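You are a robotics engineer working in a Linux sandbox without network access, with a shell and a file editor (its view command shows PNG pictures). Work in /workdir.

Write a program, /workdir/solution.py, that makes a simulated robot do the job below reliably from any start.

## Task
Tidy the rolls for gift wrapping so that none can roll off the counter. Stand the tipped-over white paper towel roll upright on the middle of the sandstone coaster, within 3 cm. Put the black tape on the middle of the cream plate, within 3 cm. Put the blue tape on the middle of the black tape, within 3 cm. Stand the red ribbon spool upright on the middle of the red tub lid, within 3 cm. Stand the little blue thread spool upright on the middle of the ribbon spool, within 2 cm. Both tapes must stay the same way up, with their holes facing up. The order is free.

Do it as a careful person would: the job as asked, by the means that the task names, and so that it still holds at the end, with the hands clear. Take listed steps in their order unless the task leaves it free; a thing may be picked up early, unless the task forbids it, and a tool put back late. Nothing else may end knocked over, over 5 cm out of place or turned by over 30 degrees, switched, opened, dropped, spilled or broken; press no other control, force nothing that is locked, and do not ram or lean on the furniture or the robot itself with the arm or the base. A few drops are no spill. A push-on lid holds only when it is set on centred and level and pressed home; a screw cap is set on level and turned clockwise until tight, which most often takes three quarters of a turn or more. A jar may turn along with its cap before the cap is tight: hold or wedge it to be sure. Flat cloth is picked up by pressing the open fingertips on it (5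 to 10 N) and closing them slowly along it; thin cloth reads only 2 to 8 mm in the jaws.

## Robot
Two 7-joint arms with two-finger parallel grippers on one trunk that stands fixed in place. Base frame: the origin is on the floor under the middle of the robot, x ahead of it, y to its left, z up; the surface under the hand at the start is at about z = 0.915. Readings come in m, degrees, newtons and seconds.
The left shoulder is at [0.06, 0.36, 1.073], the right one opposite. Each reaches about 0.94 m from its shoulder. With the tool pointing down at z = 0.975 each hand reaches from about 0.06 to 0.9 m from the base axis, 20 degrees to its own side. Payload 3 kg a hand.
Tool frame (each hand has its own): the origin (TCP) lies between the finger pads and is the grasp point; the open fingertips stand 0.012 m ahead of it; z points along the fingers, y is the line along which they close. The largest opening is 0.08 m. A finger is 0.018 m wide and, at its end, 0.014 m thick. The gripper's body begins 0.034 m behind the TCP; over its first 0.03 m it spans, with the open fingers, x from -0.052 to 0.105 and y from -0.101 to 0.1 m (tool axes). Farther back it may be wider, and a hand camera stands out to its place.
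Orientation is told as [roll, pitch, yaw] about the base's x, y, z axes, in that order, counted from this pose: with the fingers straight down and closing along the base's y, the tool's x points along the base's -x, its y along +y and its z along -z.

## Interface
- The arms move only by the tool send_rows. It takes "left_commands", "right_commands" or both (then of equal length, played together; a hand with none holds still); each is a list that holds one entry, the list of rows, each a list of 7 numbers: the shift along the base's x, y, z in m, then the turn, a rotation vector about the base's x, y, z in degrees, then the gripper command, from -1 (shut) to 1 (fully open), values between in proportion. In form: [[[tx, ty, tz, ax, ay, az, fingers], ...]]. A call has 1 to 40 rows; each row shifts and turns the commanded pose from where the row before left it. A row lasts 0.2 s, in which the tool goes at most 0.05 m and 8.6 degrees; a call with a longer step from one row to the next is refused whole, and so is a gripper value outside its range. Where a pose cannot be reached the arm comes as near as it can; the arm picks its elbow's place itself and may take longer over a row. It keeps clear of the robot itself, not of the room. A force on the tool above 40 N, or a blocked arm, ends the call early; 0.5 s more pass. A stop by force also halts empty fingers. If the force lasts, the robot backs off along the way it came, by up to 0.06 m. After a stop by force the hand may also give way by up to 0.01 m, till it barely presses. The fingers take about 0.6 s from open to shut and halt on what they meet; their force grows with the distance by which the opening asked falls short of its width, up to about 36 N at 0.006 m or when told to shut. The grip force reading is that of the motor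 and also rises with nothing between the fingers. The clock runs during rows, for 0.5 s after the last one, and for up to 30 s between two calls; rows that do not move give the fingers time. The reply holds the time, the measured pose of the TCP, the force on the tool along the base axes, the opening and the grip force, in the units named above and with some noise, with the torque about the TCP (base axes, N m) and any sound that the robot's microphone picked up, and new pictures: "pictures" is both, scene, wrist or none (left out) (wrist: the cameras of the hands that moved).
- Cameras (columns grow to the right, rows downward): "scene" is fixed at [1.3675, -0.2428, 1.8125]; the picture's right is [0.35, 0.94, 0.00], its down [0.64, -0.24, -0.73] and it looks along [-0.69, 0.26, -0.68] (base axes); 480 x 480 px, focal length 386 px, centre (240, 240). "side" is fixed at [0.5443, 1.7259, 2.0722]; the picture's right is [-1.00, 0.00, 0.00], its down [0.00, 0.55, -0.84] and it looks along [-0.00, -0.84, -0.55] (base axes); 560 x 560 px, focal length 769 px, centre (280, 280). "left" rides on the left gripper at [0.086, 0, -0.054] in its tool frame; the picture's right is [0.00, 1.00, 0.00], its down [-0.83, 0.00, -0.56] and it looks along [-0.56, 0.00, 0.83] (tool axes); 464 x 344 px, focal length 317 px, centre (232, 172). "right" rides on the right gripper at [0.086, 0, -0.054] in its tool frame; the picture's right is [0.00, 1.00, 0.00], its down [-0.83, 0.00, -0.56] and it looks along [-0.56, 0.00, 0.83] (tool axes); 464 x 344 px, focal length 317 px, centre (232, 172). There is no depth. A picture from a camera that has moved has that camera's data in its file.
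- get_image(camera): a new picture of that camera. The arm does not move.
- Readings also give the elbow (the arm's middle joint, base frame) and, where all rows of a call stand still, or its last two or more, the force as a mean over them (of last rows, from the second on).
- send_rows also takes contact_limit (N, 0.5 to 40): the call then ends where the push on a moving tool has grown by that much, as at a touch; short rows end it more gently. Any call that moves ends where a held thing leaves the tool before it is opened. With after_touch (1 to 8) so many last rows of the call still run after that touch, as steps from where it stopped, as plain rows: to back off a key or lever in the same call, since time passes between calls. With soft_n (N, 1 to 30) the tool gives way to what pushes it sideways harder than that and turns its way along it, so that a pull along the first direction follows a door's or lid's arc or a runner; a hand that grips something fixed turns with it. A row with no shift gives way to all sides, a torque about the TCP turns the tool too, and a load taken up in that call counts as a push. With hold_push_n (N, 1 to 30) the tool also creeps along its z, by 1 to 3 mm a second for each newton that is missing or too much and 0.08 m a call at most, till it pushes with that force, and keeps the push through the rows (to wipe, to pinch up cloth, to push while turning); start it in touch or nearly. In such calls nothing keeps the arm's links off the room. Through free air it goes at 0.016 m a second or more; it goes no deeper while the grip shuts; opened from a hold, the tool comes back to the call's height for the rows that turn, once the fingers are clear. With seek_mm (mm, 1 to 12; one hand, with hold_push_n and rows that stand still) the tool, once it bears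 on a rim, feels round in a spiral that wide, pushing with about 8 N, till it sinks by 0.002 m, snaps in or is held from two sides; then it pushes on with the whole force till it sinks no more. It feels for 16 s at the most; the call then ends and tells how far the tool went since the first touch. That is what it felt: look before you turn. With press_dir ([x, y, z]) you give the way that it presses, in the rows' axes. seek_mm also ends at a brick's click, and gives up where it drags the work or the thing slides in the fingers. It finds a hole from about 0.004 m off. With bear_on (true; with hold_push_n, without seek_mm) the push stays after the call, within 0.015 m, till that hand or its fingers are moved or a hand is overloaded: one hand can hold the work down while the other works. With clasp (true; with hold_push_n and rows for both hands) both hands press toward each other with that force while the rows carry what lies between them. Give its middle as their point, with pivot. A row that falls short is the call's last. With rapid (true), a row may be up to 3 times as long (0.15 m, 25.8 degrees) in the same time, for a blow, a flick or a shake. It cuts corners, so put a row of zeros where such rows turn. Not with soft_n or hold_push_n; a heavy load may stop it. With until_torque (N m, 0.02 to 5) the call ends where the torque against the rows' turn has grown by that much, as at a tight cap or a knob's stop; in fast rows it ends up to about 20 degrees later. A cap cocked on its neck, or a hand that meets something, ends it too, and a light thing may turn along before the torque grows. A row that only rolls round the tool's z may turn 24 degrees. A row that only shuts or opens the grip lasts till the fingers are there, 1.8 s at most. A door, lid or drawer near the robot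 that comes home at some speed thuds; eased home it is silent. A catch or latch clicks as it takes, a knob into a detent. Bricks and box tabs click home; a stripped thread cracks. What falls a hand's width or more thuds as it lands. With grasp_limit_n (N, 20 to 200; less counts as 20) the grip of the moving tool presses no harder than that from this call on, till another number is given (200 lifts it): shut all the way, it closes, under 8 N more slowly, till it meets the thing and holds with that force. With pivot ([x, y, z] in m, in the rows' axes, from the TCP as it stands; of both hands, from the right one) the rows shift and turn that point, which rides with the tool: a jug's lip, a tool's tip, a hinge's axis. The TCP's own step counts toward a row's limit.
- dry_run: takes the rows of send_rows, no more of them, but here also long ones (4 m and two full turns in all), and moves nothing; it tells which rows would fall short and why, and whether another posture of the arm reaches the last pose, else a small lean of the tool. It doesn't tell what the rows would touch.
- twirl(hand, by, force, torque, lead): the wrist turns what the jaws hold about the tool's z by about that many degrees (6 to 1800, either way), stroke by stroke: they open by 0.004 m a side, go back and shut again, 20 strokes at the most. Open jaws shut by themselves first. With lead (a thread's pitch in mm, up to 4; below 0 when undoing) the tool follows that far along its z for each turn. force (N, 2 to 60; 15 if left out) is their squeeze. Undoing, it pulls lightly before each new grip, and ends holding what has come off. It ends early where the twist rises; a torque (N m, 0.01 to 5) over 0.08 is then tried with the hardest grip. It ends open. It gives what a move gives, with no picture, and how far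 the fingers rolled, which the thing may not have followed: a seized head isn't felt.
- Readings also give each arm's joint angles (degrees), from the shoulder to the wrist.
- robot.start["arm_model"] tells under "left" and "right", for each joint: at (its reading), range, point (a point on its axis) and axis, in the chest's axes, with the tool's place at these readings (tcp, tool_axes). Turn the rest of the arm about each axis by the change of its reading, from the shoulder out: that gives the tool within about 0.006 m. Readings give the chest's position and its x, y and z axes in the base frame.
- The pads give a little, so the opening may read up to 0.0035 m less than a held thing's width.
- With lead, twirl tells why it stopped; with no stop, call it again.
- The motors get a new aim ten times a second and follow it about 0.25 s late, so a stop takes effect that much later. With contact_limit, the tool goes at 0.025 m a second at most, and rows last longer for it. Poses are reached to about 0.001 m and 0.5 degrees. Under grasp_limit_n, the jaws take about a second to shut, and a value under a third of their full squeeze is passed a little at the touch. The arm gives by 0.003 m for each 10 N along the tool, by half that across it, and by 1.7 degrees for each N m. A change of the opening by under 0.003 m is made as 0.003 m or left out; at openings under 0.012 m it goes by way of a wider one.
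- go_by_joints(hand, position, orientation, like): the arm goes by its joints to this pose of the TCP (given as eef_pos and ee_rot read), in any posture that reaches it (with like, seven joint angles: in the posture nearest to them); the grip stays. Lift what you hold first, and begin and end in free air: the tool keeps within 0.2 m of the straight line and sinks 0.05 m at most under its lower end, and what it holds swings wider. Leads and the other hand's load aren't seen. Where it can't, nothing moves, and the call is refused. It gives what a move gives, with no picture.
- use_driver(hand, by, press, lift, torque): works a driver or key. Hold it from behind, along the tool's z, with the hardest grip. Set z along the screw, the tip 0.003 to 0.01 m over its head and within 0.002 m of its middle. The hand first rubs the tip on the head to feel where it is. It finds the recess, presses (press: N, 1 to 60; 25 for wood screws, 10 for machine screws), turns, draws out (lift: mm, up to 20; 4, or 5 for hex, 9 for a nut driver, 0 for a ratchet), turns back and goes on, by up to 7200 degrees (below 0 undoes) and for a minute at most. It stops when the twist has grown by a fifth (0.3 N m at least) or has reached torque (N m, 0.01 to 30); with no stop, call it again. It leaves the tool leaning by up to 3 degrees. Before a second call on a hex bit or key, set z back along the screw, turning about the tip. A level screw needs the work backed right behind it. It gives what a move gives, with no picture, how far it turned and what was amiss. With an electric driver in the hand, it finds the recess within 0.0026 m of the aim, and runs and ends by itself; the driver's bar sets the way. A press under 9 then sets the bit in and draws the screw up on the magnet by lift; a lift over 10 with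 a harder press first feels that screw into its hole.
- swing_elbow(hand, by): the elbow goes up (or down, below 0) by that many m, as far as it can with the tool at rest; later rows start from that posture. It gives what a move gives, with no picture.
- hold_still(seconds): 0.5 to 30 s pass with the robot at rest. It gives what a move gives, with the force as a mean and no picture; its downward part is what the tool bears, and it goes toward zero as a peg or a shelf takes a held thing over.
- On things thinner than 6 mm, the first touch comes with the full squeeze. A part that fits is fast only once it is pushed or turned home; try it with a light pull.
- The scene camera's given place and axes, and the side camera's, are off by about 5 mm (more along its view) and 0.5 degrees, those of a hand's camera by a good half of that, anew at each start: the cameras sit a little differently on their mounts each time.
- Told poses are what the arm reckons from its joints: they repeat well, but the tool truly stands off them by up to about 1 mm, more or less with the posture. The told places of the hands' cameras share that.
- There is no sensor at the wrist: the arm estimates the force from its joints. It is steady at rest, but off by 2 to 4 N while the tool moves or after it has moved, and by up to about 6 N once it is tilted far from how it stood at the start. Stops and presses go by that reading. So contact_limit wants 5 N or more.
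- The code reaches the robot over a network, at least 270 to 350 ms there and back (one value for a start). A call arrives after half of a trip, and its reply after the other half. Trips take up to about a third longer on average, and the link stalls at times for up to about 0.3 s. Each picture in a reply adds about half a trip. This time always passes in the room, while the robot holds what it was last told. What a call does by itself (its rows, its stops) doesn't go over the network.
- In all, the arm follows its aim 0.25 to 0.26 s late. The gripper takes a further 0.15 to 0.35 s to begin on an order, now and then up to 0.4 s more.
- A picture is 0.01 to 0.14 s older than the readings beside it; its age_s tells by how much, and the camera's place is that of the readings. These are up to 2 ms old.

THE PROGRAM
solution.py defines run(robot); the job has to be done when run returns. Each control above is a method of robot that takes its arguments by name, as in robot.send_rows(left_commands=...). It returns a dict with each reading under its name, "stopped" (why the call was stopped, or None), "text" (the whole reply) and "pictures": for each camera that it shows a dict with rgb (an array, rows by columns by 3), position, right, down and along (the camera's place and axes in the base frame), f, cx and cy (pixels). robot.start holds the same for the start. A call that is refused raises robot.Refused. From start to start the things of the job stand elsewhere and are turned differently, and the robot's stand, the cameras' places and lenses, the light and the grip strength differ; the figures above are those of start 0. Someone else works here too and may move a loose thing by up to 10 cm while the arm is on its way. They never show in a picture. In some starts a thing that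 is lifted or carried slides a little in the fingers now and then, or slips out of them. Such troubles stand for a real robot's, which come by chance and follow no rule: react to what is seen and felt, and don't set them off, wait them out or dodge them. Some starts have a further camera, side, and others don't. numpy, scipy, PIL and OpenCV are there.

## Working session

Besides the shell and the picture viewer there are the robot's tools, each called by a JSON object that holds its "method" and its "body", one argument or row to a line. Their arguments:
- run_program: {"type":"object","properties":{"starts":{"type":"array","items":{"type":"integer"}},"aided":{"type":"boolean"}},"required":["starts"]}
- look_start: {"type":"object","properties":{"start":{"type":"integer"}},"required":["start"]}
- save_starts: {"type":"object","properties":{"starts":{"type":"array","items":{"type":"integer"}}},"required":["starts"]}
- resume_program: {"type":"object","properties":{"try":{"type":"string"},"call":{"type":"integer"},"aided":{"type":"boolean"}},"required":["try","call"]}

Start 0 reads:
time_s: 0.0
left_eef_pos: [0.4655, 0.4076, 1.1758]
left_ee_rot: [0.0, 0.0, -0.1]
left_force: [0.0, 0.0, 0.0]
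left_ft_torque: [0.0, 0.0, 0.0]
left_grip_width: 0.08
left_grasp_force: 0.0
left_joint angles: [-2.0, -27.5, -3.9, 130.8, -1.8, 76.7, -5.1]
left_elbow: [-0.013, 0.3631, 1.391]
right_eef_pos: [0.5567, -0.0596, 1.2521]
right_ee_rot: [0.0, 0.0, 0.0]
right_force: [0.0, 0.0, 0.0]
right_ft_torque: [0.0, 0.0, 0.0]
right_grip_width: 0.08
right_grasp_force: 0.1
right_joint angles: [26.2, 4.7, 5.3, 86.0, -0.5, 89.4, 31.5]
right_elbow: [0.1528, -0.3061, 1.381]
chest position: [0.0001, -0.0001, 1.073]
chest axes: [[1.0, -0.0002, 0.0], [0.0002, 1.0, 0.0], [0.0, 0.0, 1.0]]
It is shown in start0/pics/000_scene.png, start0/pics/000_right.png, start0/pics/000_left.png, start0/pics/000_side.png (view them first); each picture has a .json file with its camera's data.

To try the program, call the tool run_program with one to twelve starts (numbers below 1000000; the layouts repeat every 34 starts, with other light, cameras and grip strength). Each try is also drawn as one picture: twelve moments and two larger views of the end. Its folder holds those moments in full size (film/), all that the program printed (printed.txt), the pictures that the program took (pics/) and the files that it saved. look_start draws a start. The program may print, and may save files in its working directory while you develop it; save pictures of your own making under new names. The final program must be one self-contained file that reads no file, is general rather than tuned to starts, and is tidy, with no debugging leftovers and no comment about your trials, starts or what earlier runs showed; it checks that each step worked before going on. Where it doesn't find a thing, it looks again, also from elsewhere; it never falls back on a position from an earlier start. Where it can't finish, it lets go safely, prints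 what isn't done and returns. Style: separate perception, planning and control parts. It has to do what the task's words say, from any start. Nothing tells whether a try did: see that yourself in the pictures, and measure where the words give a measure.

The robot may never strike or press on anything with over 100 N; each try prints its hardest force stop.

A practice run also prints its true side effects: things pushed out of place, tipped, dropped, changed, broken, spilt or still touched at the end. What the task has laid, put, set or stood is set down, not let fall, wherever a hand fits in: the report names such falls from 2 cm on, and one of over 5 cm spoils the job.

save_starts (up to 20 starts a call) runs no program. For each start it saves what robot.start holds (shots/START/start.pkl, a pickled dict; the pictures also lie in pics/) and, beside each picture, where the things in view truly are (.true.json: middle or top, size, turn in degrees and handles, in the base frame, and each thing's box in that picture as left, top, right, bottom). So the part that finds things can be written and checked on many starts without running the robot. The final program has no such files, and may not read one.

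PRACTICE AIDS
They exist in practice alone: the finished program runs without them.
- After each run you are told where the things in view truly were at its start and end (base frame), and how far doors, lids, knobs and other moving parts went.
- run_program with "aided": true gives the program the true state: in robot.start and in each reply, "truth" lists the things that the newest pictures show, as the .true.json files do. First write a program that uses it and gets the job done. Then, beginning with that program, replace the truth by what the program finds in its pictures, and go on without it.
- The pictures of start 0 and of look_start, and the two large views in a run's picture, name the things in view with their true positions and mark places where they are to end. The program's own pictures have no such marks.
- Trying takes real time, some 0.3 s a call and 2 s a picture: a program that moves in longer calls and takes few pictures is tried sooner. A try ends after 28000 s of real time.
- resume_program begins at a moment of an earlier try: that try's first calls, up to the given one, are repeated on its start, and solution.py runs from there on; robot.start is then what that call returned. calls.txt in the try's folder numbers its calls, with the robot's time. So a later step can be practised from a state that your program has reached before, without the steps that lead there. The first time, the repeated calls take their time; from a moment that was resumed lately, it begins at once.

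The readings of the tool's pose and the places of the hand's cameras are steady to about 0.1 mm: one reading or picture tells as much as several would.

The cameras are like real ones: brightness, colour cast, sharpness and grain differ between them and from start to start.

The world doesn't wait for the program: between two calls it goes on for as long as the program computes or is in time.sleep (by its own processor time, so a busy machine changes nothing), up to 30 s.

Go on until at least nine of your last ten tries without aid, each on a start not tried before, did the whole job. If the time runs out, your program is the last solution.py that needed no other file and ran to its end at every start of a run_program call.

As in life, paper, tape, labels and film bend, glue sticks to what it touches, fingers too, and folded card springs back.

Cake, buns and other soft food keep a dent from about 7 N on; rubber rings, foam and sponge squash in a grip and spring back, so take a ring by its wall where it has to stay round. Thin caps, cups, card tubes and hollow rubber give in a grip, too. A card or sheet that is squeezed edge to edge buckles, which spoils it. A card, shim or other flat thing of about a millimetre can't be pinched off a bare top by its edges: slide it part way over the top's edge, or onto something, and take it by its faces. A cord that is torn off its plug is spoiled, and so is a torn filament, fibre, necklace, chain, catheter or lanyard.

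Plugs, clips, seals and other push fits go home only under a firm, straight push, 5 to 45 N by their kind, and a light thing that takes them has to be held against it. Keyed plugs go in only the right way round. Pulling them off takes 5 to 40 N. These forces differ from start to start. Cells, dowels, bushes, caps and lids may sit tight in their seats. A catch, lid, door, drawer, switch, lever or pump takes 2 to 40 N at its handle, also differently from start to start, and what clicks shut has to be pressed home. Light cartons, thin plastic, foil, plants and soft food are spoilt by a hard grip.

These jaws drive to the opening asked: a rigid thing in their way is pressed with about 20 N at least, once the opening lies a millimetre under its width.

```bash
cd /workdir; ls -laR . | head -50; cat start0/pics/*.json
```

```text
.:
total 16
drwxr-xr-x  4 agent agent 4096 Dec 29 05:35 .
drwxr-xr-x 22 root  root  4096 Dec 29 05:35 ..
drwxr-xr-x  2 agent agent 4096 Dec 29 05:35 pics
drwxr-xr-x  3 agent agent 4096 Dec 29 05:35 start0

./pics:
total 8
drwxr-xr-x 2 agent agent 4096 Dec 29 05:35 .
drwxr-xr-x 4 agent agent 4096 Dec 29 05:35 ..

./start0:
total 12
drwxr-xr-x 3 agent agent 4096 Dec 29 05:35 .
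drwxr-xr-x 4 agent agent 4096 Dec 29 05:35 ..
drwxr-xr-x 2 agent agent 4096 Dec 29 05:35 pics

./start0/pics:
total 1688
drwxr-xr-x 2 agent agent   4096 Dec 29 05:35 .
drwxr-xr-x 3 agent agent   4096 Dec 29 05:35 ..
-rw-r--r-- 1 agent agent    194 Jan  1  1970 000_left.json
-rw-r--r-- 1 agent agent 323775 Jan  1  1970 000_left.png
-rw-r--r-- 1 agent agent    197 Jan  1  1970 000_right.json
-rw-r--r-- 1 agent agent 277118 Jan  1  1970 000_right.png
-rw-r--r-- 1 agent agent    197 Jan  1  1970 000_scene.json
-rw-r--r-- 1 agent agent 436562 Jan  1  1970 000_scene.png
-rw-r--r-- 1 agent agent    193 Jan  1  1970 000_side.json
-rw-r--r-- 1 agent agent 658751 Jan  1  1970 000_side.png
{"position": [0.38, 0.4075, 1.2302], "right": [0.0014, 1.0, 0.0009], "down": [0.8275, -0.0017, 0.5615], "along": [0.5615, -0.0001, -0.8275], "f": 316.8, "cx": 232.0, "cy": 172.0, "age_s": 0.023}{"position": [0.4699, -0.0606, 1.3065], "right": [0.0007, 1.0, 0.0003], "down": [0.8276, -0.0008, 0.5614], "along": [0.5614, -0.0001, -0.8276], "f": 316.8, "cx": 232.0, "cy": 172.0, "age_s": 0.042}{"position": [1.3675, -0.2428, 1.8125], "right": [0.3493, 0.937, 0.0], "down": [0.6368, -0.2374, -0.7335], "along": [-0.6874, 0.2562, -0.6796], "f": 386.0, "cx": 240.0, "cy": 240.0, "age_s": 0.042}{"position": [0.5443, 1.7259, 2.0722], "right": [-1.0, 0.0041, 0.0], "down": [0.0022, 0.549, -0.8358], "along": [-0.0034, -0.8358, -0.549], "f": 769.3, "cx": 280.0, "cy": 280.0, "age_s": 0.032}
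```

View /workdir/start0/pics/000_scene.png

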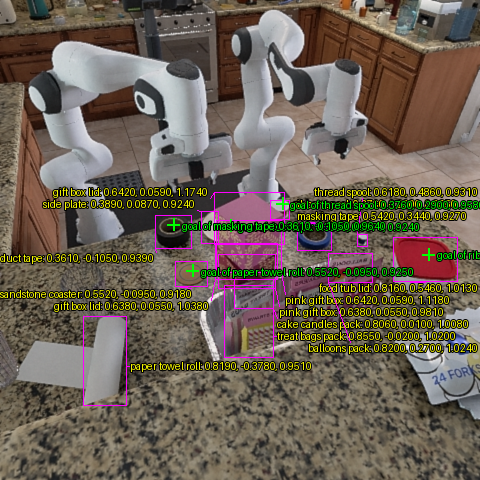

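View /workdir/start0/pics/000_right.png

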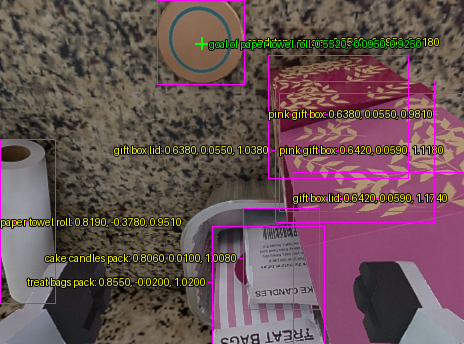

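View /workdir/start0/pics/000_left.png

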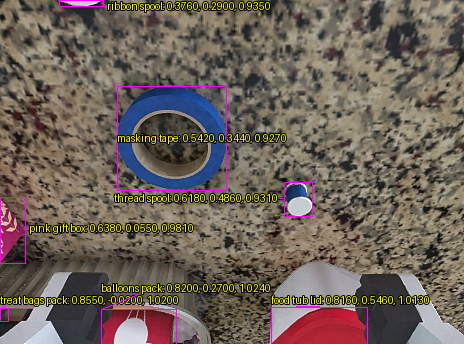

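View /workdir/start0/pics/000_side.png

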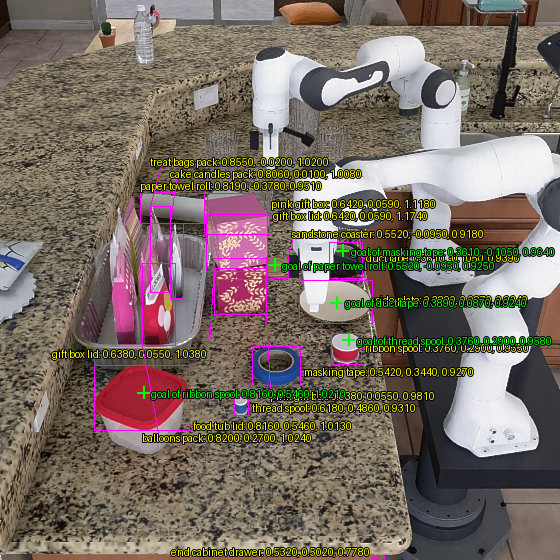

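{"method": "save_starts", "body": {
  "starts": [0,1,2,3,4,5,6,7,8,9,10,11,12,13,14,15,16,17,18,19]
}}

```text
shots/0: start.pkl, pics/000_scene.true.json, pics/000_right.true.json, pics/000_left.true.json, pics/000_side.true.json
shots/1: start.pkl, pics/000_scene.true.json, pics/000_right.true.json, pics/000_left.true.json, pics/000_side.true.json
shots/2: start.pkl, pics/000_scene.true.json, pics/000_right.true.json, pics/000_left.true.json, pics/000_side.true.json
shots/3: start.pkl, pics/000_scene.true.json, pics/000_right.true.json, pics/000_left.true.json, pics/000_side.true.json
shots/4: start.pkl, pics/000_scene.true.json, pics/000_right.true.json, pics/000_left.true.json, pics/000_side.true.json
shots/5: start.pkl, pics/000_scene.true.json, pics/000_right.true.json, pics/000_left.true.json, pics/000_side.true.json
shots/6: start.pkl, pics/000_scene.true.json, pics/000_right.true.json, pics/000_left.true.json, pics/000_side.true.json
shots/7: start.pkl, pics/000_scene.true.json, pics/000_right.true.json, pics/000_left.true.json, pics/000_side.true.json
shots/8: start.pkl, pics/000_scene.true.json, pics/000_right.true.json, pics/000_left.true.json, pics/000_side.true.json
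shots/9: start.pkl, pics/000_scene.true.json, pics/000_right.true.json, pics/000_left.true.json, pics/000_side.true.json
shots/10: start.pkl, pics/000_scene.true.json, pics/000_right.true.json, pics/000_left.true.json, pics/000_side.true.json
shots/11: start.pkl, pics/000_scene.true.json, pics/000_right.true.json, pics/000_left.true.json, pics/000_side.true.json
shots/12: start.pkl, pics/000_scene.true.json, pics/000_right.true.json, pics/000_left.true.json, pics/000_side.true.json
shots/13: start.pkl, pics/000_scene.true.json, pics/000_right.true.json, pics/000_left.true.json, pics/000_side.true.json
shots/14: start.pkl, pics/000_scene.true.json, pics/000_right.true.json, pics/000_left.true.json, pics/000_side.true.json
shots/15: start.pkl, pics/000_scene.true.json, pics/000_right.true.json, pics/000_left.true.json, pics/000_side.true.json
shots/16: start.pkl, pics/000_scene.true.json, pics/000_right.true.json, pics/000_left.true.json, pics/000_side.true.json
shots/17: start.pkl, pics/000_scene.true.json, pics/000_right.true.json, pics/000_left.true.json, pics/000_side.true.json
shots/18: start.pkl, pics/000_scene.true.json, pics/000_right.true.json, pics/000_left.true.json, pics/000_side.true.json
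shots/19: start.pkl, pics/000_scene.true.json, pics/000_right.true.json, pics/000_left.true.json, pics/000_side.true.json
```

{"method": "save_starts", "body": {
  "starts": [20,21,22,23,24,25,26,27,28,29,30,31,32,33,34,35,36,37,38,39]
}}

```text
shots/20: start.pkl, pics/000_scene.true.json, pics/000_right.true.json, pics/000_left.true.json, pics/000_side.true.json
shots/21: start.pkl, pics/000_scene.true.json, pics/000_right.true.json, pics/000_left.true.json, pics/000_side.true.json
shots/22: start.pkl, pics/000_scene.true.json, pics/000_right.true.json, pics/000_left.true.json, pics/000_side.true.json
shots/23: start.pkl, pics/000_scene.true.json, pics/000_right.true.json, pics/000_left.true.json, pics/000_side.true.json
shots/24: start.pkl, pics/000_scene.true.json, pics/000_right.true.json, pics/000_left.true.json, pics/000_side.true.json
shots/25: start.pkl, pics/000_scene.true.json, pics/000_right.true.json, pics/000_left.true.json, pics/000_side.true.json
shots/26: start.pkl, pics/000_scene.true.json, pics/000_right.true.json, pics/000_left.true.json, pics/000_side.true.json
shots/27: start.pkl, pics/000_scene.true.json, pics/000_right.true.json, pics/000_left.true.json, pics/000_side.true.json
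shots/28: start.pkl, pics/000_scene.true.json, pics/000_right.true.json, pics/000_left.true.json, pics/000_side.true.json
shots/29: start.pkl, pics/000_scene.true.json, pics/000_right.true.json, pics/000_left.true.json, pics/000_side.true.json
shots/30: start.pkl, pics/000_scene.true.json, pics/000_right.true.json, pics/000_left.true.json, pics/000_side.true.json
shots/31: start.pkl, pics/000_scene.true.json, pics/000_right.true.json, pics/000_left.true.json, pics/000_side.true.json
shots/32: start.pkl, pics/000_scene.true.json, pics/000_right.true.json, pics/000_left.true.json, pics/000_side.true.json
shots/33: start.pkl, pics/000_scene.true.json, pics/000_right.true.json, pics/000_left.true.json, pics/000_side.true.json
shots/34: start.pkl, pics/000_scene.true.json, pics/000_right.true.json, pics/000_left.true.json, pics/000_side.true.json
shots/35: start.pkl, pics/000_scene.true.json, pics/000_right.true.json, pics/000_left.true.json, pics/000_side.true.json
shots/36: start.pkl, pics/000_scene.true.json, pics/000_right.true.json, pics/000_left.true.json, pics/000_side.true.json
shots/37: start.pkl, pics/000_scene.true.json, pics/000_right.true.json, pics/000_left.true.json, pics/000_side.true.json
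shots/38: start.pkl, pics/000_scene.true.json, pics/000_right.true.json, pics/000_left.true.json, pics/000_side.true.json
shots/39: start.pkl, pics/000_scene.true.json, pics/000_right.true.json, pics/000_left.true.json, pics/000_side.true.json
```

```bash
cd /workdir; ls shots/0 shots/0/pics; cat shots/0/pics/000_scene.true.json; echo; python3 -c "
import pickle
d=pickle.load(open('shots/0/start.pkl','rb'))
for k,v in d.items():
    if k=='pictures':
        for c,p in v.items(): print(c,{a:(b.shape if hasattr(b,'shape') else b) for a,b in p.items()})
    else: print(k,v)
"; nproc; free -g; python3 -V; pip list 2>/dev/null
```

```text
shots/0:
pics
start.pkl

shots/0/pics:
000_left.json
000_left.png
000_left.true.json
000_right.json
000_right.png
000_right.true.json
000_scene.json
000_scene.png
000_scene.true.json
000_side.json
000_side.png
000_side.true.json
{"time_s": 0.0, "things": [{"name": "paper towel roll", "centre": [0.819, -0.378, 0.951], "size": [0.072, 0.068, 0.28], "yaw": 76.0, "tilt": 90, "foot_top_z": [0.906, 0.995], "box": [83, 316, 126, 405]}, {"name": "sandstone coaster", "centre": [0.552, -0.095, 0.918], "size": [0.1, 0.1, 0.007], "yaw": -82.0, "tilt": 0, "foot_top_z": [0.915, 0.922], "box": [175, 261, 207, 286]}, {"name": "duct tape", "centre": [0.361, -0.105, 0.939], "size": [0.115, 0.115, 0.048], "yaw": 157.0, "tilt": 0, "foot_top_z": [0.915, 0.963], "box": [155, 215, 191, 248]}, {"name": "side plate", "centre": [0.389, 0.087, 0.924], "size": [0.19, 0.19, 0.018], "yaw": 3.0, "tilt": 0, "foot_top_z": [0.915, 0.933], "box": [201, 211, 218, 243]}, {"name": "masking tape", "centre": [0.542, 0.344, 0.927], "size": [0.112, 0.112, 0.025], "yaw": 27.0, "tilt": 0, "foot_top_z": [0.915, 0.94], "box": [297, 223, 331, 250]}, {"name": "ribbon spool", "centre":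 [0.376, 0.29, 0.935], "size": [0.068, 0.068, 0.04], "yaw": -176.0, "tilt": 0, "foot_top_z": [0.915, 0.955], "box": [270, 200, 289, 219]}, {"name": "food tub lid", "centre": [0.816, 0.546, 1.013], "size": [0.162, 0.162, 0.01], "yaw": -117.0, "tilt": 0, "foot_top_z": [1.008, 1.018], "box": [393, 237, 457, 281]}, {"name": "thread spool", "centre": [0.618, 0.486, 0.931], "size": [0.029, 0.029, 0.032], "yaw": 126.0, "tilt": 0, "foot_top_z": [0.915, 0.947], "box": [357, 234, 367, 246]}, {"name": "gift box lid", "centre": [0.642, 0.059, 1.174], "size": [0.128, 0.128, 0.028], "yaw": -72.0, "tilt": 0, "foot_top_z": [1.16, 1.188], "box": [214, 192, 284, 244]}, {"name": "pink gift box", "centre": [0.642, 0.059, 1.118], "size": [0.121, 0.121, 0.133], "yaw": -72.0, "tilt": 0, "foot_top_z": [1.051, 1.184], "box": [216, 220, 281, 272]}, {"name": "gift box lid", "centre": [0.638, 0.055, 1.038], "size": [0.128, 0.128, 0.028], "yaw": -81.0, "tilt": 0, "foot_top_z": [1.024, 1.051], "box": [215, 243, 277, 279]}, {"name": "pink gift box", "centre": [0.638, 0.055, 0.981], "size": [0.121, 0.121, 0.133], "yaw": -81.0, "tilt": 0, "foot_top_z": [0.915, 1.048], "box": [218, 254, 275, 288]}, {"name": "cake candles pack", "centre": [0.806, 0.01, 1.008], "size": [0.105, 0.029, 0.18], "yaw": -84.0, "tilt": 0, "foot_top_z": [0.918, 1.098], "box": [234, 279, 273, 308]}, {"name": "treat bags pack", "centre": [0.855, -0.02, 1.02], "size": [0.134, 0.037, 0.204], "yaw": -76.0, "tilt": 0, "foot_top_z": [0.918, 1.122], "box": [224, 285, 273, 357]}, {"name": "end cabinet drawer", "centre": [0.532, 0.502, 0.778], "handles": [[0.333, 0.502, 0.737]], "moves": "slides", "axis": [-1.0, 0.0, 0.0], "now": 0.0, "shut_open": [0.0, 0.42]}, {"name": "balloons pack", "centre": [0.82, 0.27, 1.024], "size": [0.115, 0.051,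 0.212], "yaw": -100.0, "tilt": 0, "foot_top_z": [0.918, 1.13], "box": [328, 253, 372, 282]}]}
stopped None
text time_s: 0.0
left_eef_pos: [0.4655, 0.4076, 1.1758]
left_ee_rot: [0.0, 0.0, -0.1]
left_force: [0.0, 0.0, 0.0]
left_ft_torque: [0.0, 0.0, 0.0]
left_grip_width: 0.08
left_grasp_force: 0.0
left_joint angles: [-2.0, -27.5, -3.9, 130.8, -1.8, 76.7, -5.1]
left_elbow: [-0.013, 0.3631, 1.391]
right_eef_pos: [0.5567, -0.0596, 1.2521]
right_ee_rot: [0.0, 0.0, 0.0]
right_force: [0.0, 0.0, 0.0]
right_ft_torque: [0.0, 0.0, 0.0]
right_grip_width: 0.08
right_grasp_force: 0.1
right_joint angles: [26.2, 4.7, 5.3, 86.0, -0.5, 89.4, 31.5]
right_elbow: [0.1528, -0.3061, 1.381]
chest position: [0.0001, -0.0001, 1.073]
chest axes: [[1.0, -0.0002, 0.0], [0.0002, 1.0, 0.0], [0.0, 0.0, 1.0]]
time_s 0.0
left_eef_pos [0.4655, 0.4076, 1.1758]
left_ee_rot [0.0, 0.0, -0.1]
left_force [0.0, 0.0, 0.0]
left_ft_torque [0.0, 0.0, 0.0]
left_grip_width 0.08
left_grasp_force 0.0
left_joint angles [-2.0, -27.5, -3.9, 130.8, -1.8, 76.7, -5.1]
left_elbow [-0.013, 0.3631, 1.391]
right_eef_pos [0.5567, -0.0596, 1.2521]
right_ee_rot [0.0, 0.0, 0.0]
right_force [0.0, 0.0, 0.0]
right_ft_torque [0.0, 0.0, 0.0]
right_grip_width 0.08
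right_grasp_force 0.1
right_joint angles [26.2, 4.7, 5.3, 86.0, -0.5, 89.4, 31.5]
right_elbow [0.1528, -0.3061, 1.381]
chest position [0.0001, -0.0001, 1.073]
chest axes [[1.0, -0.0002, 0.0], [0.0002, 1.0, 0.0], [0.0, 0.0, 1.0]]
scene {'position': (3,), 'right': (3,), 'down': (3,), 'along': (3,), 'f': 386.0, 'cx': 240.0, 'cy': 240.0, 'age_s': 0.042, 'rgb': (480, 480, 3)}
right {'position': (3,), 'right': (3,), 'down': (3,), 'along': (3,), 'f': 316.8, 'cx': 232.0, 'cy': 172.0, 'age_s': 0.042, 'rgb': (344, 464, 3)}
left {'position': (3,), 'right': (3,), 'down': (3,), 'along': (3,), 'f': 316.8, 'cx': 232.0, 'cy': 172.0, 'age_s': 0.023, 'rgb': (344, 464, 3)}
side {'position': (3,), 'right': (3,), 'down': (3,), 'along': (3,), 'f': 769.3, 'cx': 280.0, 'cy': 280.0, 'age_s': 0.032, 'rgb': (560, 560, 3)}
arm_model {'left': {'at': [-2.0, -27.5, -3.87, 130.79, -1.81, 76.68, -5.07], 'range': [[-164.0, 164.0], [-99.0, 99.0], [-164.0, 164.0], [6.0, 174.0], [-164.0, 164.0], [-33.0, 179.0], [-209.0, 119.0]], 'point': [[0.06, 0.36, 0.0], [0.06, 0.36, 0.0], [-0.0858, 0.3549, 0.2803], [-0.0131, 0.363, 0.3183], [0.3779, 0.3999, 0.3099], [0.3779, 0.3999, 0.3099], [0.4655, 0.4076, 0.2029]], 'axis': [[0.0, 0.0, -1.0], [-0.0349, 0.9994, 0.0], [0.4615, 0.0161, -0.887], [-0.0946, 0.995, -0.0311], [-0.9693, -0.0849, 0.2307], [-0.0874, 0.9962, -0.0004], [0.0002, 0.0004, 1.0]], 'slides': [False, False, False, False, False, False, False], 'tcp': [0.4655, 0.4075, 0.1029], 'tool_axes': [[-1.0, 0.0009, 0.0002], [0.0009, 1.0, -0.0004], [-0.0002, -0.0004, -1.0]]}, 'right': {'at': [26.17, 4.66, 5.33, 86.04, -0.46, 89.36, 31.51], 'range': [[-164.0, 164.0], [-99.0, 99.0], [-164.0, 164.0], [6.0, 174.0], [-164.0, 164.0], [-33.0, 179.0], [-209.0, 119.0]], 'point': [[0.06, -0.36, 0.0], [0.06, -0.36, 0.0], [0.0831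, -0.3487, 0.315], [0.1532, -0.3057, 0.3083], [0.4818, -0.1052, 0.3862], [0.4818, -0.1052, 0.3862], [0.5568, -0.0593, 0.2791]], 'axis': [[0.0, 0.0, 1.0], [-0.441, 0.8975, 0.0], [0.073, 0.0359, 0.9967], [-0.5222, 0.8528, 0.0076], [0.8527, 0.5223, -0.012], [-0.5223, 0.8528, -0.0004], [-0.0005, -0.0008, -1.0]], 'slides': [False, False, False, False, False, False, False], 'tcp': [0.5567, -0.0594, 0.1791], 'tool_axes': [[-1.0, 0.0004, 0.0005], [0.0004, 1.0, -0.0008], [-0.0005, -0.0008, -1.0]]}}
2
               total        used        free      shared  buff/cache   available
Mem:               3           0           3           0           0           3
Swap:              0           0           0
Python 3.13.15
```

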